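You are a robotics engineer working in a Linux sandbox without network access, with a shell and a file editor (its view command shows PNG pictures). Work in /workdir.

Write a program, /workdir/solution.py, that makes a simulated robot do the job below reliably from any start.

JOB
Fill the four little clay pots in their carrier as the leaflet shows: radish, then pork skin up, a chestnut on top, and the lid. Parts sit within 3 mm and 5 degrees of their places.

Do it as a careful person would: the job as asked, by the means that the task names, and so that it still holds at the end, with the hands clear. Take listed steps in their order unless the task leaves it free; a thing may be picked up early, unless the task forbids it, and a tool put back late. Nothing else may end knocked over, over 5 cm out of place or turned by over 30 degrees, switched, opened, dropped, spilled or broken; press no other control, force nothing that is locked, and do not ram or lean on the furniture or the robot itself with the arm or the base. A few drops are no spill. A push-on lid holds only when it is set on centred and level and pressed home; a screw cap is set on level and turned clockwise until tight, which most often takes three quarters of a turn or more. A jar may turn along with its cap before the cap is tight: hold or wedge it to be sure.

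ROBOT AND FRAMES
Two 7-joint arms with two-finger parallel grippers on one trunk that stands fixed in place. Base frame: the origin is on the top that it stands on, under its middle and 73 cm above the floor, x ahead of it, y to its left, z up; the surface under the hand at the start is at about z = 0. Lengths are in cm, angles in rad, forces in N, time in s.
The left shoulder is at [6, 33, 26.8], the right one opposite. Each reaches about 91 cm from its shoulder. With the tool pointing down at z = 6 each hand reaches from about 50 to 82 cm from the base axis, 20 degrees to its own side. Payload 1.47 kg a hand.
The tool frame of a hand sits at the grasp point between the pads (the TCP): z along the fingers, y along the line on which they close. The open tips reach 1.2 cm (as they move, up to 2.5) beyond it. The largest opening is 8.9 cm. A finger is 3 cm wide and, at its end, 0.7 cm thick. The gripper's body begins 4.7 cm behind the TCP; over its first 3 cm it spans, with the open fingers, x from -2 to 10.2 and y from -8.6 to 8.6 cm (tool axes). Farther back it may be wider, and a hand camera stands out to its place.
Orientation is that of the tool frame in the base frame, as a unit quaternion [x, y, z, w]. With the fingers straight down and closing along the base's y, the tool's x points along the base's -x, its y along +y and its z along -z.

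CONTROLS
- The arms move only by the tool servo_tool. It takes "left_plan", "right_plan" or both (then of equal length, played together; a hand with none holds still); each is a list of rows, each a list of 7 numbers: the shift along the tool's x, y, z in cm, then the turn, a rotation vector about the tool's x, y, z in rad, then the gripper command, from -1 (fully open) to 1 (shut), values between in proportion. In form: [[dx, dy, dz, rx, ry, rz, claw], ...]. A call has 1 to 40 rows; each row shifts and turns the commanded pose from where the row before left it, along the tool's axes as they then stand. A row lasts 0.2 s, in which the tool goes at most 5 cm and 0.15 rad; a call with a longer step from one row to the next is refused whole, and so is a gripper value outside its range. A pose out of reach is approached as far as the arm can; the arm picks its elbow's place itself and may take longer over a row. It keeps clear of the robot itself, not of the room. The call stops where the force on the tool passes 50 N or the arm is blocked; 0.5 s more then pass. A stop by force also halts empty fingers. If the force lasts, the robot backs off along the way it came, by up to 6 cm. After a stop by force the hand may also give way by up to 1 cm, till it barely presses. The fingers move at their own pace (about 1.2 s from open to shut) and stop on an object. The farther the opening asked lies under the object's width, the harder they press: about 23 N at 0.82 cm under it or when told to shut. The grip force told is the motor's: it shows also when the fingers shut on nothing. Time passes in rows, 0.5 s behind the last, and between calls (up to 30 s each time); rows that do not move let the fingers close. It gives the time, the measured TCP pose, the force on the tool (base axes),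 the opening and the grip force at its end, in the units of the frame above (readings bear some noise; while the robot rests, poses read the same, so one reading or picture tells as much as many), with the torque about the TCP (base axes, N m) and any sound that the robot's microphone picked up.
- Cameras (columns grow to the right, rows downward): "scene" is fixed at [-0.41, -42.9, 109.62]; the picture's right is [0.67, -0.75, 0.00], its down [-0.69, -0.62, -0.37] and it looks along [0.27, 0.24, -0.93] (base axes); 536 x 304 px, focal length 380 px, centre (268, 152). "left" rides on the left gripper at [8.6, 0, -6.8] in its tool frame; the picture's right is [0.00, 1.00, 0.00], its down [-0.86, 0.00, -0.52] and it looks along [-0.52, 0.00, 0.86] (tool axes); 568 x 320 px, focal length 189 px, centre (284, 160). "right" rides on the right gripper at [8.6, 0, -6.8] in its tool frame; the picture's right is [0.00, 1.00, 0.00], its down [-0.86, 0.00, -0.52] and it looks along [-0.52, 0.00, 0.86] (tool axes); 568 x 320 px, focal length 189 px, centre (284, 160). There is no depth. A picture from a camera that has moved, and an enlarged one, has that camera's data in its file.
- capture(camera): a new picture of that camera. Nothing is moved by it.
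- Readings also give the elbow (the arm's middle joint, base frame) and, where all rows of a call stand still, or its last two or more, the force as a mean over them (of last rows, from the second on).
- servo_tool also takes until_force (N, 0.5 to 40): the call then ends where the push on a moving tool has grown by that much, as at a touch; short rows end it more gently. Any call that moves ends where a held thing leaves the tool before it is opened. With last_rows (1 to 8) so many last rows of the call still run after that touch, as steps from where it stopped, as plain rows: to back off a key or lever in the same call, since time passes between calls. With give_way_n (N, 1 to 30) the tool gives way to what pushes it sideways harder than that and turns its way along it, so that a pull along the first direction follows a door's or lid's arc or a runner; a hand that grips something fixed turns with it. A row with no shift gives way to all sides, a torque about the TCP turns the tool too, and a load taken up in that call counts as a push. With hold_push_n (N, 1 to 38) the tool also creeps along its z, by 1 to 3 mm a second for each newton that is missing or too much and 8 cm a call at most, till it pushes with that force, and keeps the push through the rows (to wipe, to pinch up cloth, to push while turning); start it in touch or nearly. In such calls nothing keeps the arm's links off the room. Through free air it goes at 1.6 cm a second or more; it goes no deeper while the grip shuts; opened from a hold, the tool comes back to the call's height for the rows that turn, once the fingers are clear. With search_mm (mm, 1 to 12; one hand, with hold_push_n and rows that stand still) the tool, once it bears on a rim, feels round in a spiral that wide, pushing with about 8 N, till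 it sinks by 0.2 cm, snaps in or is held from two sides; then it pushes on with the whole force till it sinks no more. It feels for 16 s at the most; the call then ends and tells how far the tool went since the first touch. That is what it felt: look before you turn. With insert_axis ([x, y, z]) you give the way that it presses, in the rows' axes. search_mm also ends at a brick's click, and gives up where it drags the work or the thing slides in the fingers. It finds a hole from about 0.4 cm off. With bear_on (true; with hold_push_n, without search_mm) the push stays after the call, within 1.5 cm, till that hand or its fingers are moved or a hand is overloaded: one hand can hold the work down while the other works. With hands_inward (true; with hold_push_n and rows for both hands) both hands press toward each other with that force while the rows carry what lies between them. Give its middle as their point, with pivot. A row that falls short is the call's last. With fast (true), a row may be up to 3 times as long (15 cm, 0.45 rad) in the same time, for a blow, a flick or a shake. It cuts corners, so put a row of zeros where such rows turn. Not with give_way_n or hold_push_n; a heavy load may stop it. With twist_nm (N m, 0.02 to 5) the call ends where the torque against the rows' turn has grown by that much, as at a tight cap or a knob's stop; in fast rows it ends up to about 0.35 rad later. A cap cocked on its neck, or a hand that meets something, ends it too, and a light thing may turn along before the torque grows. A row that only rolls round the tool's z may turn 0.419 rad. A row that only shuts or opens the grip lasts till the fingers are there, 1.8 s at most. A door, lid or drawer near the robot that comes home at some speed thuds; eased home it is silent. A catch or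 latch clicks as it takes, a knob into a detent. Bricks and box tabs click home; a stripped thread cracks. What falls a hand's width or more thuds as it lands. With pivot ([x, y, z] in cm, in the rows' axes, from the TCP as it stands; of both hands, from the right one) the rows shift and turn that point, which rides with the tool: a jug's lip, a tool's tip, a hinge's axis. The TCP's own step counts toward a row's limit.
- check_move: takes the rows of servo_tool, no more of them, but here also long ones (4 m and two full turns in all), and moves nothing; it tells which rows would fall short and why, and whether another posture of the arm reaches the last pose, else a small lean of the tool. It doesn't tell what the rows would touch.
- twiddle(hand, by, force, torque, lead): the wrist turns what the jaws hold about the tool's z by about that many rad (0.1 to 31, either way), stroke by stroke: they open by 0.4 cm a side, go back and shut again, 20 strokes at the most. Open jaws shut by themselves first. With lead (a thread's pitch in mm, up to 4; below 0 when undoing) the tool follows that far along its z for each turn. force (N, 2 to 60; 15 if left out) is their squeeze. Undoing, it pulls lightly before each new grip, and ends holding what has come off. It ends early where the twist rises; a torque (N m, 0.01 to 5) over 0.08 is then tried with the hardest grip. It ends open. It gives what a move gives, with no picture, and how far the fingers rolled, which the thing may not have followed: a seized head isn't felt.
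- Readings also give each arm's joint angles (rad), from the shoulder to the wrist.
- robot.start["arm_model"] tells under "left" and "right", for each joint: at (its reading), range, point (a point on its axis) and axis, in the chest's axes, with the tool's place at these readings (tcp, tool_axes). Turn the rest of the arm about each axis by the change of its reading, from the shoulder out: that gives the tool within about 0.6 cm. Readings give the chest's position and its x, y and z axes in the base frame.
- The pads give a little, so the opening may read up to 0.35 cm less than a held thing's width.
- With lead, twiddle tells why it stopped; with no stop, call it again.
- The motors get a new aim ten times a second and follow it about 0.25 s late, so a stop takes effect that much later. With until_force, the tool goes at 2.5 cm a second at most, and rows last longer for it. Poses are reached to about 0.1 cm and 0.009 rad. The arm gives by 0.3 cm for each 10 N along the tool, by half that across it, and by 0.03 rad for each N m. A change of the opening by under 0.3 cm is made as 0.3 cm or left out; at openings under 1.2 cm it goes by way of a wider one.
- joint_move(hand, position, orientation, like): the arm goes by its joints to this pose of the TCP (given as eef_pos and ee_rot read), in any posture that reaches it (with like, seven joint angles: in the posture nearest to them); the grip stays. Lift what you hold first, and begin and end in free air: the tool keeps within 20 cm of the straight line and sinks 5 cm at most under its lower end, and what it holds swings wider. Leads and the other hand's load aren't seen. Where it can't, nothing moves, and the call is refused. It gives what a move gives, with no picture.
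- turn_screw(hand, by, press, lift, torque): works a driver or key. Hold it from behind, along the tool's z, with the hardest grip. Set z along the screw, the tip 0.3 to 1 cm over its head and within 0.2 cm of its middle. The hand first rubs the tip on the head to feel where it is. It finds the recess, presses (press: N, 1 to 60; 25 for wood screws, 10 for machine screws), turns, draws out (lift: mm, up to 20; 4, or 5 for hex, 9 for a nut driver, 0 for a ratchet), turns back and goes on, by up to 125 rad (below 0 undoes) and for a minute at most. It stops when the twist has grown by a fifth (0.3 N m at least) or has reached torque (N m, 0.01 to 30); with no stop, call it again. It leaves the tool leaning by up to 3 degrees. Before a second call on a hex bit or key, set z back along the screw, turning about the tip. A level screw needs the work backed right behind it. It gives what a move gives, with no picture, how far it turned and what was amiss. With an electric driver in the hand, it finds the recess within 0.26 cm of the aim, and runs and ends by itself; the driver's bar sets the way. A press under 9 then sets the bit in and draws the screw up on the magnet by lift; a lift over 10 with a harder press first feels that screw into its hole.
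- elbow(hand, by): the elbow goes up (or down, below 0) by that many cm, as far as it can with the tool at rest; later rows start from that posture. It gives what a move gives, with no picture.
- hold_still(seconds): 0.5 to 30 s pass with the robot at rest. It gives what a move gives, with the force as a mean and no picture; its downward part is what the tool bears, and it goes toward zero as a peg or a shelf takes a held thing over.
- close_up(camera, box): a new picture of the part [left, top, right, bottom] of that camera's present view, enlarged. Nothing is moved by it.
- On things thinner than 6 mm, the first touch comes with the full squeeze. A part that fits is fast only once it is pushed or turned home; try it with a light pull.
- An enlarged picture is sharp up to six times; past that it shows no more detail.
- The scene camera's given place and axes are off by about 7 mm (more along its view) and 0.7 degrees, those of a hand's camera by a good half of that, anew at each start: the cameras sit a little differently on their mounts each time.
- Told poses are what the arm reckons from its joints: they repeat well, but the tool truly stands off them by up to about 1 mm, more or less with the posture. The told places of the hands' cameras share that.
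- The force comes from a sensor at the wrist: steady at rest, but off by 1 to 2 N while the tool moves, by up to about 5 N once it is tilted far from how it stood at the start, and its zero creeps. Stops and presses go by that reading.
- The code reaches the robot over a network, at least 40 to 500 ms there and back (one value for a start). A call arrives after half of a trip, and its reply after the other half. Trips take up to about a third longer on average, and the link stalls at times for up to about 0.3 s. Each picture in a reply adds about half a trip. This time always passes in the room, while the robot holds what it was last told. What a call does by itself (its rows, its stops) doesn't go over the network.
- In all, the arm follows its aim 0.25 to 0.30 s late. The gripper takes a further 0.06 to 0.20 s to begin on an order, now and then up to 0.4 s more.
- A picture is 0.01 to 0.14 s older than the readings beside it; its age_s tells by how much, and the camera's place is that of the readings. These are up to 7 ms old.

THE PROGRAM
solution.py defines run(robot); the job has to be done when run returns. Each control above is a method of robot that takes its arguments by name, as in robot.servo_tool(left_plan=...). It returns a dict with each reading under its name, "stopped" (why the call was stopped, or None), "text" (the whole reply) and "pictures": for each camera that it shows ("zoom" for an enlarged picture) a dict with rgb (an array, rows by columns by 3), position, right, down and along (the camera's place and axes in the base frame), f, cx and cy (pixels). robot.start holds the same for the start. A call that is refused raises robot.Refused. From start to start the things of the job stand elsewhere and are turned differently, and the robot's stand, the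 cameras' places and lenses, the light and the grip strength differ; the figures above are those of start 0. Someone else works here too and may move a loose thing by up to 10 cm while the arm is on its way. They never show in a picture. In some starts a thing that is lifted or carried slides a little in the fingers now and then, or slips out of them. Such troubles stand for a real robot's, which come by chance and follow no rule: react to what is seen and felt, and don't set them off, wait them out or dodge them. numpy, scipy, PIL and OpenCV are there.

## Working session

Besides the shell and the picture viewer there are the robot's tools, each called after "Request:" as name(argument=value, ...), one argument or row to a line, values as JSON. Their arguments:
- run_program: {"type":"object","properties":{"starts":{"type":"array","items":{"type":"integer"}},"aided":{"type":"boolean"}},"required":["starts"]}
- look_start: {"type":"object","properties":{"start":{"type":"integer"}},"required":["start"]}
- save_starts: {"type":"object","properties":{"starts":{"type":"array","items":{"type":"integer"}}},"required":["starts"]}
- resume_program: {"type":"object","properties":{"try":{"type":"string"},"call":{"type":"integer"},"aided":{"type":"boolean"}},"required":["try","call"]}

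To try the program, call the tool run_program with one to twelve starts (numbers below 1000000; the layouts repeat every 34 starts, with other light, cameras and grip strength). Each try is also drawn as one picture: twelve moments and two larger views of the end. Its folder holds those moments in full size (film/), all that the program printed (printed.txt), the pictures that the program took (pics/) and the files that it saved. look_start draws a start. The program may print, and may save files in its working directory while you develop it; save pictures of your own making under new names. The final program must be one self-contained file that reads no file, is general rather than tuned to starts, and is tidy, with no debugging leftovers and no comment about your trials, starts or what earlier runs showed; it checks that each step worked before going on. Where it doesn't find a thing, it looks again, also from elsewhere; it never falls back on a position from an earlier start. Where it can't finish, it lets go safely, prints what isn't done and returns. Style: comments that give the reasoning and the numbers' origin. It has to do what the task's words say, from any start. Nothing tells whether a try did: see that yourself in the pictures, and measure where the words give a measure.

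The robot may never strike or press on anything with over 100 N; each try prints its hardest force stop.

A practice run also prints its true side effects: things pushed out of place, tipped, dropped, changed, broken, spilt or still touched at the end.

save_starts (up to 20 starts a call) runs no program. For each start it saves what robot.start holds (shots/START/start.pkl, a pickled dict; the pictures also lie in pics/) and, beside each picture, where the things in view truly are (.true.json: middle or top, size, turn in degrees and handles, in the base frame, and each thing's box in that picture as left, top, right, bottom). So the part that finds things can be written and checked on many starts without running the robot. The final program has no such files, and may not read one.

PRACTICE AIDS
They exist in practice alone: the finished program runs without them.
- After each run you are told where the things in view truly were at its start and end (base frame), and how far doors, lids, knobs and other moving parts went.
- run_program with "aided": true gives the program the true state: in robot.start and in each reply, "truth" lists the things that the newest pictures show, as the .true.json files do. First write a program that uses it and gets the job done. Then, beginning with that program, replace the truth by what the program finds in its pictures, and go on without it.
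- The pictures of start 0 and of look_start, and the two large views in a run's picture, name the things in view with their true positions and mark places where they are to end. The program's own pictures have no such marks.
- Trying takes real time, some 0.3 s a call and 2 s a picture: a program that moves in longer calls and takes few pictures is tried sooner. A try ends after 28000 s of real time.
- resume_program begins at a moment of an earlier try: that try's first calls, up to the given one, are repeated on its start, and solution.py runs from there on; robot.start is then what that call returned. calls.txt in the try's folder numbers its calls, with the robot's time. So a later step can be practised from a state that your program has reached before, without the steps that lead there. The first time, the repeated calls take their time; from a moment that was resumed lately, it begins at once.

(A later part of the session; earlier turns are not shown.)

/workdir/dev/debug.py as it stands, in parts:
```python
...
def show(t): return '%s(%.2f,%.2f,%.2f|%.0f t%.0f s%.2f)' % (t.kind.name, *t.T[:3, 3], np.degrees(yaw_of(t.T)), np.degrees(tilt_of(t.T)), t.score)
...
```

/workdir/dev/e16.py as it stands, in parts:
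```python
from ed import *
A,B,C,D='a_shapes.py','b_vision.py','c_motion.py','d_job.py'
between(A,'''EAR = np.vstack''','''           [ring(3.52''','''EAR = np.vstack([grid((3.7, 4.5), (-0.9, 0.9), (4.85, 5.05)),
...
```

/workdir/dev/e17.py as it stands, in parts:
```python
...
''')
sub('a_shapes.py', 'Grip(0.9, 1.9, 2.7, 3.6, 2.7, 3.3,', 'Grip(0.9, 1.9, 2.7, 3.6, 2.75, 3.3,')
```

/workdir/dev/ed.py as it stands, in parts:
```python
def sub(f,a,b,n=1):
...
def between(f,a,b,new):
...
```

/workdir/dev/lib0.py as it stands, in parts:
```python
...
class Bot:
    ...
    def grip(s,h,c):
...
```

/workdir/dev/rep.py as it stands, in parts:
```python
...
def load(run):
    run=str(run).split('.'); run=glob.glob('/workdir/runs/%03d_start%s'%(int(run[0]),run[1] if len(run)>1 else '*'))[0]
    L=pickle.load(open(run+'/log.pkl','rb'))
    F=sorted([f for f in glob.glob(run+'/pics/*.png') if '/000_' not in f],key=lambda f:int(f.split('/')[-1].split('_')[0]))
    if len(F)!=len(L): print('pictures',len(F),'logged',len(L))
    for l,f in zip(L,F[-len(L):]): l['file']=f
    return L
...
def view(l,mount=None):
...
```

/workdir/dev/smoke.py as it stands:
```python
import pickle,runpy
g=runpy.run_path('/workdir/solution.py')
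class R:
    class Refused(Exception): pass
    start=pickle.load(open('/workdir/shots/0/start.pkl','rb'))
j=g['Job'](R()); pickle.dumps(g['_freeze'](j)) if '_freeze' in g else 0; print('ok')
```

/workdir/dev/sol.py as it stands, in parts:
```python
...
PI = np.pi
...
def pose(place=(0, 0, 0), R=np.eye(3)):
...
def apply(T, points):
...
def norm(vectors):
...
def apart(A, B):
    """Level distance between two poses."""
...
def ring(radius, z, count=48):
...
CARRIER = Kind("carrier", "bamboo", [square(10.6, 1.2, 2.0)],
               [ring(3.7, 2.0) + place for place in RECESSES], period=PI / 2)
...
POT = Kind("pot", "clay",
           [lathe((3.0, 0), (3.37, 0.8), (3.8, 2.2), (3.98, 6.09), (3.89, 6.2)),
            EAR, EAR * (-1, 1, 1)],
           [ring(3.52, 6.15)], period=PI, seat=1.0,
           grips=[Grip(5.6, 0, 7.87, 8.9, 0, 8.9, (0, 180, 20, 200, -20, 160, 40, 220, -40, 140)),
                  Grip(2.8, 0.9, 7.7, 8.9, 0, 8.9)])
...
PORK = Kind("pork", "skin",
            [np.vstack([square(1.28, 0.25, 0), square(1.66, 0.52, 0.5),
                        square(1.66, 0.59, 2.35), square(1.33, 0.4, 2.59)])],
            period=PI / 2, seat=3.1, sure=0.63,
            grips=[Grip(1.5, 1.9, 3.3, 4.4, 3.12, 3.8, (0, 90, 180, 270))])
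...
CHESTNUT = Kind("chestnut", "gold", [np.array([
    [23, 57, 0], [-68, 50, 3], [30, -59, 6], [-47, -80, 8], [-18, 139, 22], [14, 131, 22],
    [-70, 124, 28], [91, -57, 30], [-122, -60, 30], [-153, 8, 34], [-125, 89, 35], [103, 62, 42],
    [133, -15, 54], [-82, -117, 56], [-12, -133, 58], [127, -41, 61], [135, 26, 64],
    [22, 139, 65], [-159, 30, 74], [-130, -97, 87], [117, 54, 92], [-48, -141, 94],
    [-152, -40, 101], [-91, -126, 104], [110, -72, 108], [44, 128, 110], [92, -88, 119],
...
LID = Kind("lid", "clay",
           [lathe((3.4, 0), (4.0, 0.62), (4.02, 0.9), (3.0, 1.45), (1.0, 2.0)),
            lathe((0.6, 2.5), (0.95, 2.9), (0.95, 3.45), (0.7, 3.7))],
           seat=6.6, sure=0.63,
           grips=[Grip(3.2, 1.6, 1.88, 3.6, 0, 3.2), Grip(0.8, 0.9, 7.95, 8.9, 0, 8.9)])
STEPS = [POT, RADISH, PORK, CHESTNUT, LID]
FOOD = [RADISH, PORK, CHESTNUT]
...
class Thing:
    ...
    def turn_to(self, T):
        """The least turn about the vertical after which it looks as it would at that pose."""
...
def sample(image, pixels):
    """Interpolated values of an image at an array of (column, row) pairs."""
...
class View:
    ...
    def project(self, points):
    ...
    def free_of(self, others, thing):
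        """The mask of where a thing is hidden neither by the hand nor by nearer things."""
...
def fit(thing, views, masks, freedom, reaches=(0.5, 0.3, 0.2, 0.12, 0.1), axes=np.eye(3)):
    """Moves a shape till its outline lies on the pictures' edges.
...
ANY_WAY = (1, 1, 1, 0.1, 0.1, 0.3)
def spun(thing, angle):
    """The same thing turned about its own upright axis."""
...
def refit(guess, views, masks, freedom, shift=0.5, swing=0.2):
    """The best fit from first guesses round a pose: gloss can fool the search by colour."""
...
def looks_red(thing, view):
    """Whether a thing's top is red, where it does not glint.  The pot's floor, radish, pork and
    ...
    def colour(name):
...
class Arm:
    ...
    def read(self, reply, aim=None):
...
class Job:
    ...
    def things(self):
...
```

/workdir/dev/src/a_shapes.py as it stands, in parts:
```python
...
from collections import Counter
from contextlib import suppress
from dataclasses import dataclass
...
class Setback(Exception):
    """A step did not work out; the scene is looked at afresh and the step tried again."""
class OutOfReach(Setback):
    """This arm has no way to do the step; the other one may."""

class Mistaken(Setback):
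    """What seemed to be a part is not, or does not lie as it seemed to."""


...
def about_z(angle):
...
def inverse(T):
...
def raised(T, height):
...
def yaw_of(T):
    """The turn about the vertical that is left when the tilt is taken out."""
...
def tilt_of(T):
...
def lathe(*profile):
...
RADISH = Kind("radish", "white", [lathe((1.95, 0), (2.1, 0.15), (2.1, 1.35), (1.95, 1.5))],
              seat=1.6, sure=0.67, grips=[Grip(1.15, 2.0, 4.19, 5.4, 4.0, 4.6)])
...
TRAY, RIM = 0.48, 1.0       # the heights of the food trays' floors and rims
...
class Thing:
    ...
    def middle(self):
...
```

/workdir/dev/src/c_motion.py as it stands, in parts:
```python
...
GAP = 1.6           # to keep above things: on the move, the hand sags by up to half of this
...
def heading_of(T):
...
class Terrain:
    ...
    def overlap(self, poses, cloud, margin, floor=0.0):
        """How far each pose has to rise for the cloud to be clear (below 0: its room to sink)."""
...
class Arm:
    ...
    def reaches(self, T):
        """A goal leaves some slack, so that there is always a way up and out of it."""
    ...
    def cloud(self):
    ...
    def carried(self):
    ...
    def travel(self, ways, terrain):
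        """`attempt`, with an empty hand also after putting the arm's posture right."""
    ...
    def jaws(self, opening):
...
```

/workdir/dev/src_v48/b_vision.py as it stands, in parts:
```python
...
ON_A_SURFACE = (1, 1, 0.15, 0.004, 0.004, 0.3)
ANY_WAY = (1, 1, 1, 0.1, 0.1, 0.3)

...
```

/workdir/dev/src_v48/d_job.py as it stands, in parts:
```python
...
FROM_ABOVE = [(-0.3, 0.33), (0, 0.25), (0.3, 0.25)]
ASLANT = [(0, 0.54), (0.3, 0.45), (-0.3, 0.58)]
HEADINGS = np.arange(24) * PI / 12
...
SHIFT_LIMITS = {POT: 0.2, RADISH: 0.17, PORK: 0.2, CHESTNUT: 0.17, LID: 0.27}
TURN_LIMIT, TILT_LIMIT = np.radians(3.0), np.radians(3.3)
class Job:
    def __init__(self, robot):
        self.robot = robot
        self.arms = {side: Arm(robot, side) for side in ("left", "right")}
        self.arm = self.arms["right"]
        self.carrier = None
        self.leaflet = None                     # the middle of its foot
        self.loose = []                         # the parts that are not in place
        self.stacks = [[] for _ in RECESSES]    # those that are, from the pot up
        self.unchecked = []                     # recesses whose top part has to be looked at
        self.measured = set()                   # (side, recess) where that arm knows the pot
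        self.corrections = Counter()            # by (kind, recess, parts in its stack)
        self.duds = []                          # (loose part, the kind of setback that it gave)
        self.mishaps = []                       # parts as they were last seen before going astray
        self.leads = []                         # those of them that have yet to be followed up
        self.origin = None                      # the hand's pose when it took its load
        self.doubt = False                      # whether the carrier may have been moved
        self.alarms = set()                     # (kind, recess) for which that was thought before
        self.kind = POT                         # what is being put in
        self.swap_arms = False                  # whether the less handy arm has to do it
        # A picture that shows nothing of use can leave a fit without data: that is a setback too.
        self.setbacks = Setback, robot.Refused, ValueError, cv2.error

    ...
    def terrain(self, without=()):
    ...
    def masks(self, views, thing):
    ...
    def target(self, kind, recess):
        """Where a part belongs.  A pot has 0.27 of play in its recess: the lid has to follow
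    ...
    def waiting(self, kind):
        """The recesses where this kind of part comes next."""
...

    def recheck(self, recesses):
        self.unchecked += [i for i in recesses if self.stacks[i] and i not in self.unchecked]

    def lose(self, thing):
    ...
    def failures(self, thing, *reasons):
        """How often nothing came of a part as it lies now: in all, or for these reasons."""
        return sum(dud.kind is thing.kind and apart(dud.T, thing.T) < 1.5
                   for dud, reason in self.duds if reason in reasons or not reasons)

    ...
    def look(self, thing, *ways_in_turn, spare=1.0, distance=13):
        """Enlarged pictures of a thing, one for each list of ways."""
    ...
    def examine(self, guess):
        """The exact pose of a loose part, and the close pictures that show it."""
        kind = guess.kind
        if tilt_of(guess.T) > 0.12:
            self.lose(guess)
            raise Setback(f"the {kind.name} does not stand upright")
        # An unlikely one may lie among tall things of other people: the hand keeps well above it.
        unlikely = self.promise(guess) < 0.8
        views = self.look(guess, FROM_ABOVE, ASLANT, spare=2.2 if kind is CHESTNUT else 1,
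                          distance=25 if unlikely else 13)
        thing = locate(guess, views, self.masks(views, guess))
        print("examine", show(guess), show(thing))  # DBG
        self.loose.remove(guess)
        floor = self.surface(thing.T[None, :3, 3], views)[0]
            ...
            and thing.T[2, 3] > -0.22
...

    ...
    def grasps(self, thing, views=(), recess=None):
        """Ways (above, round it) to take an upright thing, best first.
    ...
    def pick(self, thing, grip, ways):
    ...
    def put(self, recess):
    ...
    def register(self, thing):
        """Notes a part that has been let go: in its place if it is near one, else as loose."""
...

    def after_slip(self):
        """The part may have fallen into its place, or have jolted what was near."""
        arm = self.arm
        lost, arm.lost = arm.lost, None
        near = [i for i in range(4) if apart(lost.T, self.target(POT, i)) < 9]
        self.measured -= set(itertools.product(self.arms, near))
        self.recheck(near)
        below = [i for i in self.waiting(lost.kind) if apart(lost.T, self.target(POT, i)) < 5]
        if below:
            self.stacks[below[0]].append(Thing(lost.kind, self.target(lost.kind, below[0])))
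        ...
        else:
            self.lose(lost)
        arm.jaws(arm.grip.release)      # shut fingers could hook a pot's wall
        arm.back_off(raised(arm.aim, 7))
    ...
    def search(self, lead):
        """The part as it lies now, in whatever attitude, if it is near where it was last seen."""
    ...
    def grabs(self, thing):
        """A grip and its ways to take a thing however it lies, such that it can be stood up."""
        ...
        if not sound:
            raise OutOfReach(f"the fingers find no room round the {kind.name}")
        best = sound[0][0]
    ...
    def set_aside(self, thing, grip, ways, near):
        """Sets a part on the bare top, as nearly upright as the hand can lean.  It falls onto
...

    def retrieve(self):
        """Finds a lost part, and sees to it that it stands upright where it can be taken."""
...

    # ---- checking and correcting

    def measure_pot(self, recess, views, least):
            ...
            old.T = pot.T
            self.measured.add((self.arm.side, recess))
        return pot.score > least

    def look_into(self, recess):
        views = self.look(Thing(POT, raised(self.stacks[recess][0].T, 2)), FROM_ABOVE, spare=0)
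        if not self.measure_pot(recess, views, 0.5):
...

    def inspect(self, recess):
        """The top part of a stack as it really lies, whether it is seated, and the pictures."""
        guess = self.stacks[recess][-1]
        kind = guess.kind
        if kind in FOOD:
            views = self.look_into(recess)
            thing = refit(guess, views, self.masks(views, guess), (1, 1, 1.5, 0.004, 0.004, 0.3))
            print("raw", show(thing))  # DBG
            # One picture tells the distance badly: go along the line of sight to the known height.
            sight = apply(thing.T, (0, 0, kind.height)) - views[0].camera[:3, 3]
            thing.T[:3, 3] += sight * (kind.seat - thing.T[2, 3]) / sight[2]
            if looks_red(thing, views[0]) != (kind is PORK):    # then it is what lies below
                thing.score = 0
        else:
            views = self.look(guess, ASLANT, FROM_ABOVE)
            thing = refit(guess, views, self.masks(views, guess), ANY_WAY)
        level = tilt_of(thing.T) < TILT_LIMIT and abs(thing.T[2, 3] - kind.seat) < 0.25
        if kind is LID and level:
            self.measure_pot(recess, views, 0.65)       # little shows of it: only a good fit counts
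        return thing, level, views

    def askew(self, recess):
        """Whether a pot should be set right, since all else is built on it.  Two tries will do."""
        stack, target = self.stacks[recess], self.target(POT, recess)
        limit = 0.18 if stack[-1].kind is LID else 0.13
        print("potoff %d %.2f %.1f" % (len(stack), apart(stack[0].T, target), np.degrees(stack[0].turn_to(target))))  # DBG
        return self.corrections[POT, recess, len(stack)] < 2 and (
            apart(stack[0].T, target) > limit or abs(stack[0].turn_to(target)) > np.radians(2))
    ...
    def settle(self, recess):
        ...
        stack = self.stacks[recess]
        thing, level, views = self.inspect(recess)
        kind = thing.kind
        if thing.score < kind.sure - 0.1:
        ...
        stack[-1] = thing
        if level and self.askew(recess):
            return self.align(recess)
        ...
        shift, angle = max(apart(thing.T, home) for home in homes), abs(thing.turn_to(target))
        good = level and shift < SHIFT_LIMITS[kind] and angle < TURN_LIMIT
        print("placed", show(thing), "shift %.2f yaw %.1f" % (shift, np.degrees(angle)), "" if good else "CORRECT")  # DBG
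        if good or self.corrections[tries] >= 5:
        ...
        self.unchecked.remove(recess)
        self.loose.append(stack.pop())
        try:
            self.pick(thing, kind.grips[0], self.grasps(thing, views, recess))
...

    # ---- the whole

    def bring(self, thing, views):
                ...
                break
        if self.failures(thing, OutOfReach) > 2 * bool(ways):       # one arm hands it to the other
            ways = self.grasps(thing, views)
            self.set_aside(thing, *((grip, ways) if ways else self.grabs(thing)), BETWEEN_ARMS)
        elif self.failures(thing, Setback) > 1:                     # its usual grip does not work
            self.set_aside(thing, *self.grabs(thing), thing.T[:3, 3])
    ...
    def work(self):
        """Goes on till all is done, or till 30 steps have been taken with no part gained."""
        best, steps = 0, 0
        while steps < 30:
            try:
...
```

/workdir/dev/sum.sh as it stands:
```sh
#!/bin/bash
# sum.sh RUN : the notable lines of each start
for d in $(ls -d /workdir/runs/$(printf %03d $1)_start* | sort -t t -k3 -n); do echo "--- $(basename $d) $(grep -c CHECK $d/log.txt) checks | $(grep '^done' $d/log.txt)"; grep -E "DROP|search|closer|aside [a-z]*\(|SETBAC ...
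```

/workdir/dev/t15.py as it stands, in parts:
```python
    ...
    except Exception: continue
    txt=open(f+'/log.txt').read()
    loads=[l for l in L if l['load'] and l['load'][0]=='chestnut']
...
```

```bash
cd /workdir/dev; cat > e18.py <<'EOF'
from ed import *
between('b_vision.py', 'def refit(guess', 'def with_ears', '''def refit(guess, views, masks, freedom, wide=False):
    """The best fit from first guesses round a pose: gloss can fool the search by colour.
    A wide search covers all the room that food has in a pot, at every yaw."""
    period = guess.kind.period
    shifts = np.vstack([np.zeros(3), ring(0.5, 0, 6)] + [ring(1.1, 0, 12)] * wide)
    turns = np.arange(0, period, PI / 12) if wide else (0, 0.2, -0.2)
    starts = [spun(Thing(guess.kind, pose(shift) @ guess.T), angle)
              for shift in shifts for angle in (turns if period else (0,))]
    fits = [fit(start, views, masks, freedom, (0.3, 0.2, 0.12)) for start in starts]
    return fit(max(fits, key=lambda t: t.score), views, masks, freedom, (0.12, 0.1))


''')
EOF
PYTHONPATH=. python3 e18.py; cat src/*.py > sol.py; cat > t16.py <<'EOF'
from rep import *
import time
F=(1, 1, 1.5, 0.004, 0.004, 0.3)
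for run in sys.argv[1:]:
    L=load(run); txt=open(glob.glob('/workdir/runs/%03d_start%s'%(int(run.split('.')[0]),run.split('.')[1]))[0]+'/log.txt').read()
    done=Counter()
    for l in L:
        if l['point'] is None or l['load']: continue
        ts=things(l)
        pots=[t for t in ts if t.kind is POT and t.T[2,3]>0.8 and norm(t.middle+(0,0,2)-l['point'])<0.3]
        if not pots: continue
        pot=pots[0]; st=[t for t in ts if t.kind is not CARRIER and apart(t.T,pot.T)<1]
        top=max(st,key=lambda t:t.T[2,3]); done[top.kind]+=1
        if top.kind is LID or done[top.kind]>2: continue
        v=view(l); out=''
        def test(g,ts,wide):
            m=[v.free_of(ts,g)]; t=refit(g,[v],m,F,wide); z=t.T[2,3]
            sight = apply(t.T, (0, 0, t.kind.height)) - v.camera[:3, 3]
            t.T[:3, 3] += sight * (t.kind.seat - t.T[2, 3]) / sight[2]
            return '%s s%.2f e%d d%.2f y%.0f z%.1f %s'%(t.kind.name[:4],t.score,t.extent,apart(t.T,pot.T),np.degrees(t.turn_to(g.T)),z-t.kind.seat,'ok ' if looks_red(t,v)==(t.kind is PORK) else 'NO ')
        t0=time.time()
        if top.kind in FOOD:
            out+=test(top,ts,False)+'| '+test(top,ts,True)+'| '
            if top.kind is CHESTNUT:
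                g=spun(top,PI); out+='flip '+test(g,[t for t in ts if t is not top],False)
        nk=STEPS[STEPS.index(top.kind)+1]
        if nk in FOOD:
            g=Thing(nk,pose(np.r_[pot.T[:2,3],nk.seat],pot.T[:3,:3])); out+='absent '+test(g,ts,True)
        print(run,l['n'],out,'%.0fs'%(time.time()-t0),flush=True)
EOF
(python3 t16.py 49.49 48.40 > /tmp/a.txt & python3 t16.py 49.50 48.45 > /tmp/b.txt; wait); cat /tmp/a.txt /tmp/b.txt
```

```text
49.49 229 radi s1.00 e54 d0.13 y0 z-1.6 ok | radi s1.00 e54 d0.13 y0 z-1.6 ok | absent pork s0.47 e54 d0.36 y33 z-0.6 NO  0s
49.49 240 radi s1.00 e54 d0.05 y0 z-1.6 ok | radi s1.00 e54 d0.05 y0 z-1.6 ok | absent pork s0.52 e54 d1.12 y9 z-0.1 NO  0s
49.49 355 pork s0.85 e54 d0.09 y-1 z0.1 ok | pork s0.85 e54 d0.09 y-1 z0.1 ok | absent ches s0.71 e54 d1.13 y42 z-0.1 NO  2s
49.49 380 pork s0.85 e54 d0.08 y-1 z0.1 ok | pork s0.85 e54 d0.08 y-1 z0.1 ok | absent ches s0.77 e54 d0.44 y-53 z1.6 NO  2s
49.49 456 ches s0.95 e54 d0.14 y1 z0.2 ok | ches s0.95 e54 d0.14 y1 z0.2 ok | flip ches s0.74 e54 d0.36 y5 z0.4 ok  2s
49.49 484 ches s0.92 e54 d0.07 y-0 z0.3 ok | ches s0.92 e54 d0.07 y-0 z0.3 ok | flip ches s0.73 e54 d0.23 y-1 z0.4 ok  2s
48.40 254 radi s1.00 e54 d0.09 y0 z-1.5 ok | radi s1.00 e54 d0.09 y0 z-1.5 ok | absent pork s0.68 e54 d1.14 y-1 z0.5 NO  0s
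48.40 278 radi s0.99 e54 d0.12 y0 z-1.5 ok | radi s0.99 e54 d0.12 y0 z-1.5 ok | absent pork s0.58 e54 d1.18 y-11 z-0.3 NO  0s
48.40 370 pork s0.86 e54 d0.05 y-1 z0.1 ok | pork s0.86 e54 d0.05 y-1 z0.1 ok | absent ches s0.75 e54 d0.34 y-74 z1.5 NO  2s
48.40 394 pork s0.85 e54 d0.04 y-1 z0.1 ok | pork s0.85 e54 d0.04 y-1 z0.1 ok | absent ches s0.72 e54 d0.19 y105 z1.6 NO  2s
48.40 467 ches s0.96 e54 d0.09 y-1 z0.2 ok | ches s0.96 e54 d0.09 y-1 z0.2 ok | flip ches s0.71 e54 d0.29 y-15 z0.1 ok  2s
48.40 495 ches s0.95 e54 d0.10 y-1 z0.2 ok | ches s0.95 e54 d0.10 y-1 z0.2 ok | flip ches s0.72 e54 d0.36 y-13 z0.1 ok  2s
49.50 230 radi s1.00 e54 d0.19 y0 z-1.5 ok | radi s1.00 e54 d0.19 y0 z-1.5 ok | absent pork s0.56 e54 d0.41 y30 z0.4 NO  1s
49.50 241 radi s1.00 e54 d0.14 y0 z-1.5 ok | radi s1.00 e54 d0.14 y0 z-1.5 ok | absent pork s0.68 e54 d0.36 y-14 z0.9 NO  0s
49.50 386 pork s0.83 e54 d0.13 y-2 z0.1 ok | pork s0.83 e54 d0.13 y-2 z0.1 ok | absent ches s0.70 e54 d0.50 y17 z-0.1 NO  2s
49.50 397 pork s0.84 e54 d0.18 y-0 z0.1 ok | pork s0.84 e54 d0.18 y-0 z0.1 ok | absent ches s0.72 e54 d0.13 y-77 z1.3 NO  2s
49.50 495 ches s0.94 e54 d0.09 y0 z0.2 ok | ches s0.94 e54 d0.09 y0 z0.2 ok | flip ches s0.67 e54 d0.27 y-17 z0.1 ok  2s
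49.50 523 ches s0.95 e54 d0.19 y-2 z0.2 ok | ches s0.95 e54 d0.19 y-2 z0.2 ok | flip ches s0.70 e54 d0.47 y-4 z0.1 ok  2s
48.45 229 radi s0.74 e54 d0.04 y0 z-0.7 ok | radi s0.74 e54 d0.04 y0 z-0.7 ok | absent pork s0.56 e54 d1.12 y-8 z0.7 NO  0s
48.45 240 radi s1.00 e54 d0.12 y0 z-1.7 ok | radi s1.00 e54 d0.12 y0 z-1.7 ok | absent pork s0.59 e54 d0.94 y-10 z0.2 NO  0s
48.45 489 pork s0.83 e54 d0.10 y-0 z0.2 ok | pork s0.83 e54 d0.10 y-0 z0.2 ok | absent ches s0.70 e54 d0.28 y-169 z0.9 NO  2s
48.45 513 pork s0.83 e54 d0.14 y-1 z0.1 ok | pork s0.83 e54 d0.14 y-1 z0.1 ok | absent ches s0.68 e54 d0.46 y13 z0.7 NO  2s
48.45 588 ches s0.96 e54 d0.08 y-3 z0.2 ok | ches s0.96 e54 d0.08 y-3 z0.2 ok | flip ches s0.76 e54 d0.21 y-13 z0.2 ok  2s
48.45 615 ches s0.95 e54 d0.05 y0 z0.2 ok | ches s0.95 e54 d0.05 y0 z0.2 ok | flip ches s0.71 e54 d0.28 y2 z0.1 ok  2s
```

```bash
cd /workdir/dev; grep -h "^placed \(lid\|pot\)" ../runs/04[0-9]_*/log.txt | sed 's/placed \([a-z]*\).* s\([0-9.]*\)).*/\1 \2/' | sort | uniq -c | awk '{a[$2]=a[$2]" "$3"x"$1} END{for(k in a) print k, a[k]}'; cat > t17.py <<'EOF'
from rep import *
for run in sys.argv[1:]:
    L=load(run); out=[]
    for a,b in zip(L,L[1:]):
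        if a['point'] is None or b['point'] is None or a['load'] or norm(a['point']-b['point'])>0.01: continue
        ts=things(a)
        pots=[t for t in ts if t.kind is POT and t.T[2,3]>0.8 and norm(t.middle-a['point'])<0.3]
        if not pots: continue
        g=Thing(LID,pose(np.r_[pots[0].T[:2,3],LID.seat])); vs=[view(a),view(b)]
        t=refit(g,vs,[v.free_of(ts,g) for v in vs],ANY_WAY); out.append('%.2f z%.1f t%.0f'%(t.score,t.T[2,3],np.degrees(tilt_of(t.T))))
    for a in L:
        if a['point'] is None or a['load']: continue
        ts=things(a)
        pots=[t for t in ts if t.kind is POT and t.T[2,3]>0.8 and norm(t.middle+(0,0,2)-a['point'])<0.3]
        if not pots or not any(t.kind is CHESTNUT and apart(t.T,pots[0].T)<1 for t in ts): continue
        g=Thing(LID,pose(np.r_[pots[0].T[:2,3],LID.seat])); vs=[view(a)]
        t=refit(g,vs,[v.free_of(ts,g) for v in vs],ANY_WAY); out.append('N %.2f z%.1f t%.0f'%(t.score,t.T[2,3],np.degrees(tilt_of(t.T))))
    print(run,' | '.join(out))
EOF
python3 t17.py 49.49 48.40 49.50 48.45
```

```text
lid  0.68x1 0.74x4 0.75x3 0.76x2 0.77x7 0.78x6 0.79x8 0.80x10 0.81x8 0.82x12 0.83x6 0.84x12 0.85x3 0.86x6 0.87x2 0.88x1
pot  0.75x1 0.76x1 0.77x1 0.78x1 0.80x2 0.81x4 0.82x3 0.83x3 0.84x10 0.85x12 0.86x16 0.87x15 0.88x14 0.89x10 0.90x4 0.91x1 0.92x1
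49.49 0.58 z6.1 t4 | 0.49 z6.1 t4 | 0.59 z6.1 t4 | 0.55 z6.1 t3 | N 0.72 z6.1 t2 | N 0.82 z6.1 t2 | N 0.80 z6.1 t4 | N 0.78 z6.1 t2
48.40 0.65 z6.2 t3 | 0.65 z6.3 t5 | 0.64 z6.3 t4 | 0.67 z6.2 t3 | N 0.80 z6.1 t2 | N 0.79 z6.1 t1 | N 0.78 z6.1 t3 | N 0.80 z6.1 t3 | N 0.80 z6.1 t3
49.50 0.55 z6.3 t6 | 0.53 z6.3 t5 | 0.59 z6.3 t5 | 0.56 z6.3 t5 | 0.51 z6.3 t3 | N 0.73 z6.1 t2 | N 0.73 z6.1 t3 | N 0.74 z6.1 t1 | N 0.76 z6.1 t3 | N 0.81 z6.1 t3
48.45 0.64 z6.2 t4 | 0.60 z6.2 t5 | 0.53 z6.2 t4 | 0.55 z6.2 t4 | 0.60 z6.2 t6 | N 0.80 z6.1 t3 | N 0.82 z6.1 t0 | N 0.78 z6.1 t2 | N 0.79 z6.1 t2 | N 0.75 z6.1 t1 | N 0.76 z6.1 t3 | N 0.83 z6.1 t5
```

```bash
cd /workdir/dev; cat > t18.py <<'EOF'
from rep import *
def red(thing,view):
    top = lathe(*[(radius, thing.kind.height) for radius in (0.4, 0.7, 1.0)])
    return np.percentile(sample(view.tones, view.project(apply(thing.T, top)))[:, 0], 70)
A=[];B=[]
for d in sorted(glob.glob('/workdir/runs/04[89]_*')):
    run='%d.%s'%(int(d.split('/')[-1][:3]),d.split('start')[1]); L=load(run)
    for a in L:
        if a['point'] is None or a['load']: continue
        ts=things(a)
        for c in [t for t in ts if t.kind is CHESTNUT and t.T[2,3]>5 and norm(t.middle[:2]-a['point'][:2])<0.5]:
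            lid=any(t.kind is LID and t.T[2,3]>6 and apart(t.T,c.T)<1 for t in ts)
            (A if lid else B).append(red(c,view(a)))
print(np.round(np.sort(A),2)[[0,1,2,3,4,-1]],len(A)); print(np.round(np.sort(B),2)[[0,-4,-3,-2,-1]],len(B))
EOF
python3 t18.py; grep -h "^placed lid" ../runs/04[0-9]_*/log.txt | sed 's/.*,\([0-9.]*\)|.*/\1/' | sort -n | uniq -c | tr '\n' ' '
```

```text
[0.4  0.41 0.41 0.41 0.41 0.49] 94
[-0.15  0.32  0.35  0.41  0.5 ] 68
      2 6.56       2 6.57       2 6.58       7 6.59      21 6.60      11 6.61      16 6.62      17 6.63       6 6.64       3 6.65       2 6.66       1 6.70       1 7.02 
```

```bash
cd /workdir/dev; cat > e19.py <<'EOF'
from ed import *
f='d_job.py'
sub(f,'''        self.origin = None                      # the hand's''','''        self.lifted = {}                        # recess: the food for whose sake its pot is out
        self.origin = None                      # the hand's''')
sub(f,'''    def recheck(self, recesses):''','''    def among_pots(self, thing):
        """Whether food lies on the carrier, but not in a pot."""
        return thing.kind in FOOD \\
            and abs(apply(inverse(self.carrier.T), thing.middle)[:2]).max() < 11.5 \\
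            and all(norm(thing.middle[:2] - s[0].middle[:2]) > 3.5 for s in self.stacks if s)

    def recheck(self, recesses):''')
sub(f,'''        if tilt_of(guess.T) > 0.12:
            self.lose(guess)
            raise Setback(f"the {kind.name} does not stand upright")''','''        if tilt_of(guess.T) > 0.12 or self.among_pots(guess):
            self.lose(guess)
            raise Setback(f"the {kind.name} does not stand upright in the open")''')
between(f,'    def after_slip(self):','        arm.jaws(arm.grip.release)      # shut','''    def after_slip(self):
        """The part has to be found, and may have jolted what was near."""
        arm = self.arm
        lost, arm.lost = arm.lost, None
        near = [i for i in range(4) if apart(lost.T, self.target(POT, i)) < 9]
        self.measured -= set(itertools.product(self.arms, near))
        self.recheck(near)
        self.lose(lost)
''')
between(f,'    def retrieve(self):','    # ---- checking and correcting','''    def lift_out(self, thing):
        """Makes room round a part among the pots: the nearest one goes aside with its filling."""
        recess = min((i for i in range(4) if self.stacks[i]),
                     key=lambda i: apart(self.stacks[i][0].T, thing.T) + 0.3 * len(self.stacks[i]))
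        pot = self.stacks[recess][0]
        print("LIFT", recess, show(pot))  # DBG
        ways = self.grasps(pot)
        self.stacks[recess], self.lifted[recess] = [], thing.kind
        self.unchecked = [i for i in self.unchecked if i != recess]
        self.measured.clear()
        self.corrections.clear()
        with self.loosened(pot):
            self.set_aside(pot, POT.grips[0], ways, pot.T[:3, 3])

    def refill(self, recess):
        """A pot that was lifted out is back.  Only the top of its filling is in question."""
        last = self.lifted.pop(recess)
        self.stacks[recess] += [Thing(kind, self.target(kind, recess))
                                for kind in FOOD[:FOOD.index(last)]]
        self.recheck([recess])
        self.finds(last, recess)

    def finds(self, kind, recess):
        """Looks whether such a part lies on top of a stack, and if so notes it there."""
        stack = self.stacks[recess]
        stack.append(Thing(kind, self.target(kind, recess)))
        try:
            thing, _, _ = self.inspect(recess)
        finally:
            stack.pop()
        print("finds", show(thing) if thing else None)  # DBG
        if thing:
            stack.append(thing)
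            self.recheck([recess])
        return bool(thing)

    def retrieve(self):
        """Finds a lost part, and sees to it that it stands upright where it can be taken."""
        lead = self.leads[-1]
        places = [(apart(lead.T, self.target(POT, i)), i) for i in self.waiting(lead.kind)]
        landed = any(self.finds(lead.kind, i) for distance, i in sorted(places) if distance < 8)
        thing = None if landed else self.search(lead)
        self.leads.pop()
        if thing is None:
            return
        self.loose.append(thing)
        if tilt_of(thing.T) < 0.12 and thing.T[2, 3] < CARRIER.height + 0.3:
            thing.T = pose(thing.T[:3, 3], about_z(yaw_of(thing.T)))
            if not self.among_pots(thing):
                return
        self.lose(thing)        # till it is in the hand
        try:
            self.set_aside(thing, *self.grabs(thing), thing.T[:3, 3])
        except Setback as setback:
            self.duds.append((thing, type(setback)))
            if not (isinstance(setback, NoRoom) and self.among_pots(thing)):
                raise
            self.lift_out(thing)

''')
sub(f,'raise OutOfReach(f"the fingers find no room','raise NoRoom(f"the fingers find no room')
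sub('a_shapes.py','''class Mistaken(Setback):''','''class NoRoom(OutOfReach):
    """The fingers cannot get round a part."""


class Mistaken(Setback):''')
sub(f,'''                   for dud, reason in self.duds if reason in reasons or not reasons)''','''                   for dud, reason in self.duds if reason in reasons or not reasons)''')
sub(f,'self.failures(thing, OutOfReach) > 2 * bool(ways):       # one arm hands it to the other','self.failures(thing, OutOfReach, NoRoom) > 2 * bool(ways):   # an arm hands it on')
sub(f,'elif self.failures(thing, Setback) > 1:                     # its usual grip does not work','elif self.failures(thing, Setback) > 1:                         # its usual grip fails')
between(f,'    def inspect(self, recess):','    def askew(self','''    def inspect(self, recess):
        """The top part of a stack as it really lies (None if it is not there), whether it is
        seated, and the pictures."""
        guess = self.stacks[recess][-1]
        kind = guess.kind
        if kind in FOOD:
            views = self.look_into(recess)
            thing = refit(guess, views, self.masks(views, guess), IN_A_POT, wide=True)
            print("raw", show(thing))  # DBG
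            # One picture tells the distance badly: go along the line of sight to the known height.
            sight = apply(thing.T, (0, 0, kind.height)) - views[0].camera[:3, 3]
            thing.T[:3, 3] += sight * (kind.seat - thing.T[2, 3]) / sight[2]
            absent = looks_red(thing, views[0]) != (kind is PORK)   # then it is what lies below
        else:
            views = self.look(guess, ASLANT, FROM_ABOVE)
            thing = refit(guess, views, self.masks(views, guess), ANY_WAY)
            # An open pot's rim looks like a lid that sits 0.3 to 0.5 too low.
            absent = kind is LID and thing.T[2, 3] < kind.seat - 0.17
        if absent or thing.score < kind.sure - 0.1:
            print("missing", show(thing), absent)  # DBG
            return None, False, views
        level = tilt_of(thing.T) < TILT_LIMIT and abs(thing.T[2, 3] - kind.seat) < 0.25
        if kind is LID and level:
            self.measure_pot(recess, views, 0.65)       # little shows of it: only a good fit counts
        return thing, level, views

''')
sub('b_vision.py','ANY_WAY = ','IN_A_POT = (1, 1, 1.5, 0.004, 0.004, 0.3)\nANY_WAY = ')
between(f,'''        thing, level, views = self.inspect(recess)
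        kind = thing.kind''','''        if level and self.askew''','''        kind = stack[-1].kind
        thing, level, views = self.inspect(recess)
        if thing is None:
            self.unchecked.remove(recess)
            self.lose(stack.pop())
            raise Setback(f"the {kind.name} is not in its place")
        stack[-1] = thing
''')
sub(f,'''        good = level and shift < SHIFT_LIMITS[kind] and angle < TURN_LIMIT
''','''        toppled = kind is CHESTNUT and thing.score < 0.82   # upright, it scores 0.9 or more
        good = level and not toppled and shift < SHIFT_LIMITS[kind] and angle < TURN_LIMIT
''')
sub(f,'''            self.measured.add((self.arm.side, recess))
            return
''','''            self.measured.add((self.arm.side, recess))
            if recess in self.lifted:
                self.refill(recess)
            return
''')
between(f,'''        self.loose.append(stack.pop())
        try:''','    # ---- the whole','''        with self.loosened(stack.pop()):
            if toppled:
                return self.set_aside(thing, kind.grips[0], self.grasps(thing), thing.T[:3, 3])
            self.pick(thing, kind.grips[0], self.grasps(thing, views, recess))
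        self.put(recess)

''')
sub(f,'''    def after_slip(self):''','''    @contextmanager
    def loosened(self, thing):
        """A part counts as loose while it is taken from its place; if that fails, it stays."""
        self.loose.append(thing)
        try:
            yield
        finally:
            if thing in self.loose:
                self.loose.remove(thing)
                self.register(thing)

    def after_slip(self):''')
sub('a_shapes.py','from contextlib import suppress','from contextlib import contextmanager, suppress')
sub(f,'till 30 steps have','till 45 steps have'); sub(f,'steps < 30','steps < 45')
EOF
PYTHONPATH=. python3 e19.py; ./build.sh dev; python3 smoke.py; awk 'length>100 && !/# DBG$/' src/*.py; grep -n "def settle" -A50 src/d_job.py
```

```text
ok
895:    def settle(self, recess):
896-        """Measures the top part of a stack, and accepts it or corrects it."""
897-        stack = self.stacks[recess]
898-        kind = stack[-1].kind
899-        thing, level, views = self.inspect(recess)
900-        if thing is None:
901-            self.unchecked.remove(recess)
902-            self.lose(stack.pop())
903-            raise Setback(f"the {kind.name} is not in its place")
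904-        stack[-1] = thing
905-        if level and self.askew(recess):
906-            return self.align(recess)
907-        target, tries = self.target(kind, recess), (kind, recess, len(stack))
908-        homes = [self.target(POT, recess), stack[0].T][kind is LID:]
909-        shift, angle = max(apart(thing.T, home) for home in homes), abs(thing.turn_to(target))
910-        toppled = kind is CHESTNUT and thing.score < 0.82   # upright, it scores 0.9 or more
911-        good = level and not toppled and shift < SHIFT_LIMITS[kind] and angle < TURN_LIMIT
912-        print("placed", show(thing), "shift %.2f yaw %.1f" % (shift, np.degrees(angle)), "" if good else "CORRECT")  # DBG
913-        if good or self.corrections[tries] >= 5:
914-            if not good:
915-                print(f"A {kind.name} stays {shift:.2f} cm and {angle:.3f} rad off its place.")
916-            self.unchecked.remove(recess)
917-            self.measured.add((self.arm.side, recess))
918-            if recess in self.lifted:
919-                self.refill(recess)
920-            return
921-        self.corrections[tries] += 1
922-        if kind in (RADISH, PORK):
923-            return self.drag(thing, target)
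924-        self.unchecked.remove(recess)
925-        with self.loosened(stack.pop()):
926-            if toppled:
927-                return self.set_aside(thing, kind.grips[0], self.grasps(thing), thing.T[:3, 3])
928-            self.pick(thing, kind.grips[0], self.grasps(thing, views, recess))
929-        self.put(recess)
930-
931-    # ---- the whole
932-
933-    def bring(self, thing, views):
934-        """Puts a loose part in its place; or, after failures, to where that will be easier."""
935-        kind, grip = thing.kind, thing.kind.grips[0]
936-        # The farthest recess first, so that nothing has to be carried past finished work.
937-        recesses = sorted(self.waiting(kind), key=lambda i: -apart(self.target(kind, i), thing.T))
938-        for recess in recesses:
939-            ways = self.grasps(thing, views, recess)
940-            if ways:
941-                break
942-        if self.failures(thing, OutOfReach, NoRoom) > 2 * bool(ways):   # an arm hands it on
943-            ways = self.grasps(thing, views)
944-            self.set_aside(thing, *((grip, ways) if ways else self.grabs(thing)), BETWEEN_ARMS)
945-        elif self.failures(thing, Setback) > 1:                         # its usual grip fails
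```

```bash
cd /workdir/dev; cat > e20.py <<'EOF'
from ed import *
f='d_job.py'
sub(f,'''        landed = any(self.finds(lead.kind, i) for distance, i in sorted(places) if distance < 8)
        thing = None if landed else self.search(lead)
        self.leads.pop()
''','''        with suppress(Setback):     # it may hide the pot that it lies on
            if any(self.finds(lead.kind, i) for distance, i in sorted(places) if distance < 8):
                return self.leads.pop()
        thing = self.search(lead)
        self.leads.pop()
''')
EOF
PYTHONPATH=. python3 e20.py; cat > drops2.py <<'EOF'


# dev only: my own test drops over the carrier
_put = Job.put
_DONE = Counter(); _PLAN = {}
def _put2(self, recess):
    arm = self.arm; kind = arm.load.kind
    rng = np.random.default_rng(int(abs(self.carrier.T[0, 3]) * 1000) + self.robot.n)
    if not _PLAN:
        for k in (RADISH, PORK, CHESTNUT, LID): _PLAN[k] = int(rng.integers(1, 5))
    _DONE[kind] += 1
    if _PLAN.get(kind) == _DONE[kind]:
        target = self.target(kind, recess); terrain = self.terrain(); ways = []
        mode = rng.choice(['pot', 'notch', 'middle', 'gap'], p=(0.3, 0.3, 0.2, 0.2))
        R4 = about_z(rng.integers(4) * PI / 2)
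        if kind is LID: mode = 'pot'
        if mode == 'pot': spot = target[:3, 3] + about_z(rng.uniform(0, 7)) @ (rng.uniform(*((3, 7) if kind is LID else (0.5, 2.6))), 0, 0)
        else: spot = apply(self.carrier.T, R4 @ (dict(notch=8.7, middle=0, gap=5.5)[mode] + rng.uniform(-1, 1), rng.uniform(-0.7, 0.7), 0))
        for h in np.r_[heading_of(arm.aim), HEADINGS]:
            R = about_z(h - heading_of(arm.aim)) @ arm.aim[:3, :3]
            T = pose(spot - R @ arm.load.T[:3, 3], R)
            T = raised(T, 7.2 + GAP + (1.1 if kind is LID else 0) - (T @ arm.load.T)[2, 3])
            T = raised(T, max(0, terrain.overlap(T, arm.cloud(), 0.8, RIM) + GAP))
            if arm.reaches(T): ways.append([T])
        if arm.travel(ways, terrain):
            print('DROP', kind.name, mode, self.robot.n, np.round(apply(inverse(self.carrier.T), arm.carried().middle), 1), np.round(arm.carried().middle, 1), [len(s) for s in self.stacks])
            arm.jaws(arm.grip.opening)
    return _put(self, recess)
Job.put = _put2
EOF
./build.sh dev drops2.py; python3 smoke.py; sed -i 's/DROP|search/DROP|LIFT|finds|search/' sum.sh
```

```text
ok
```

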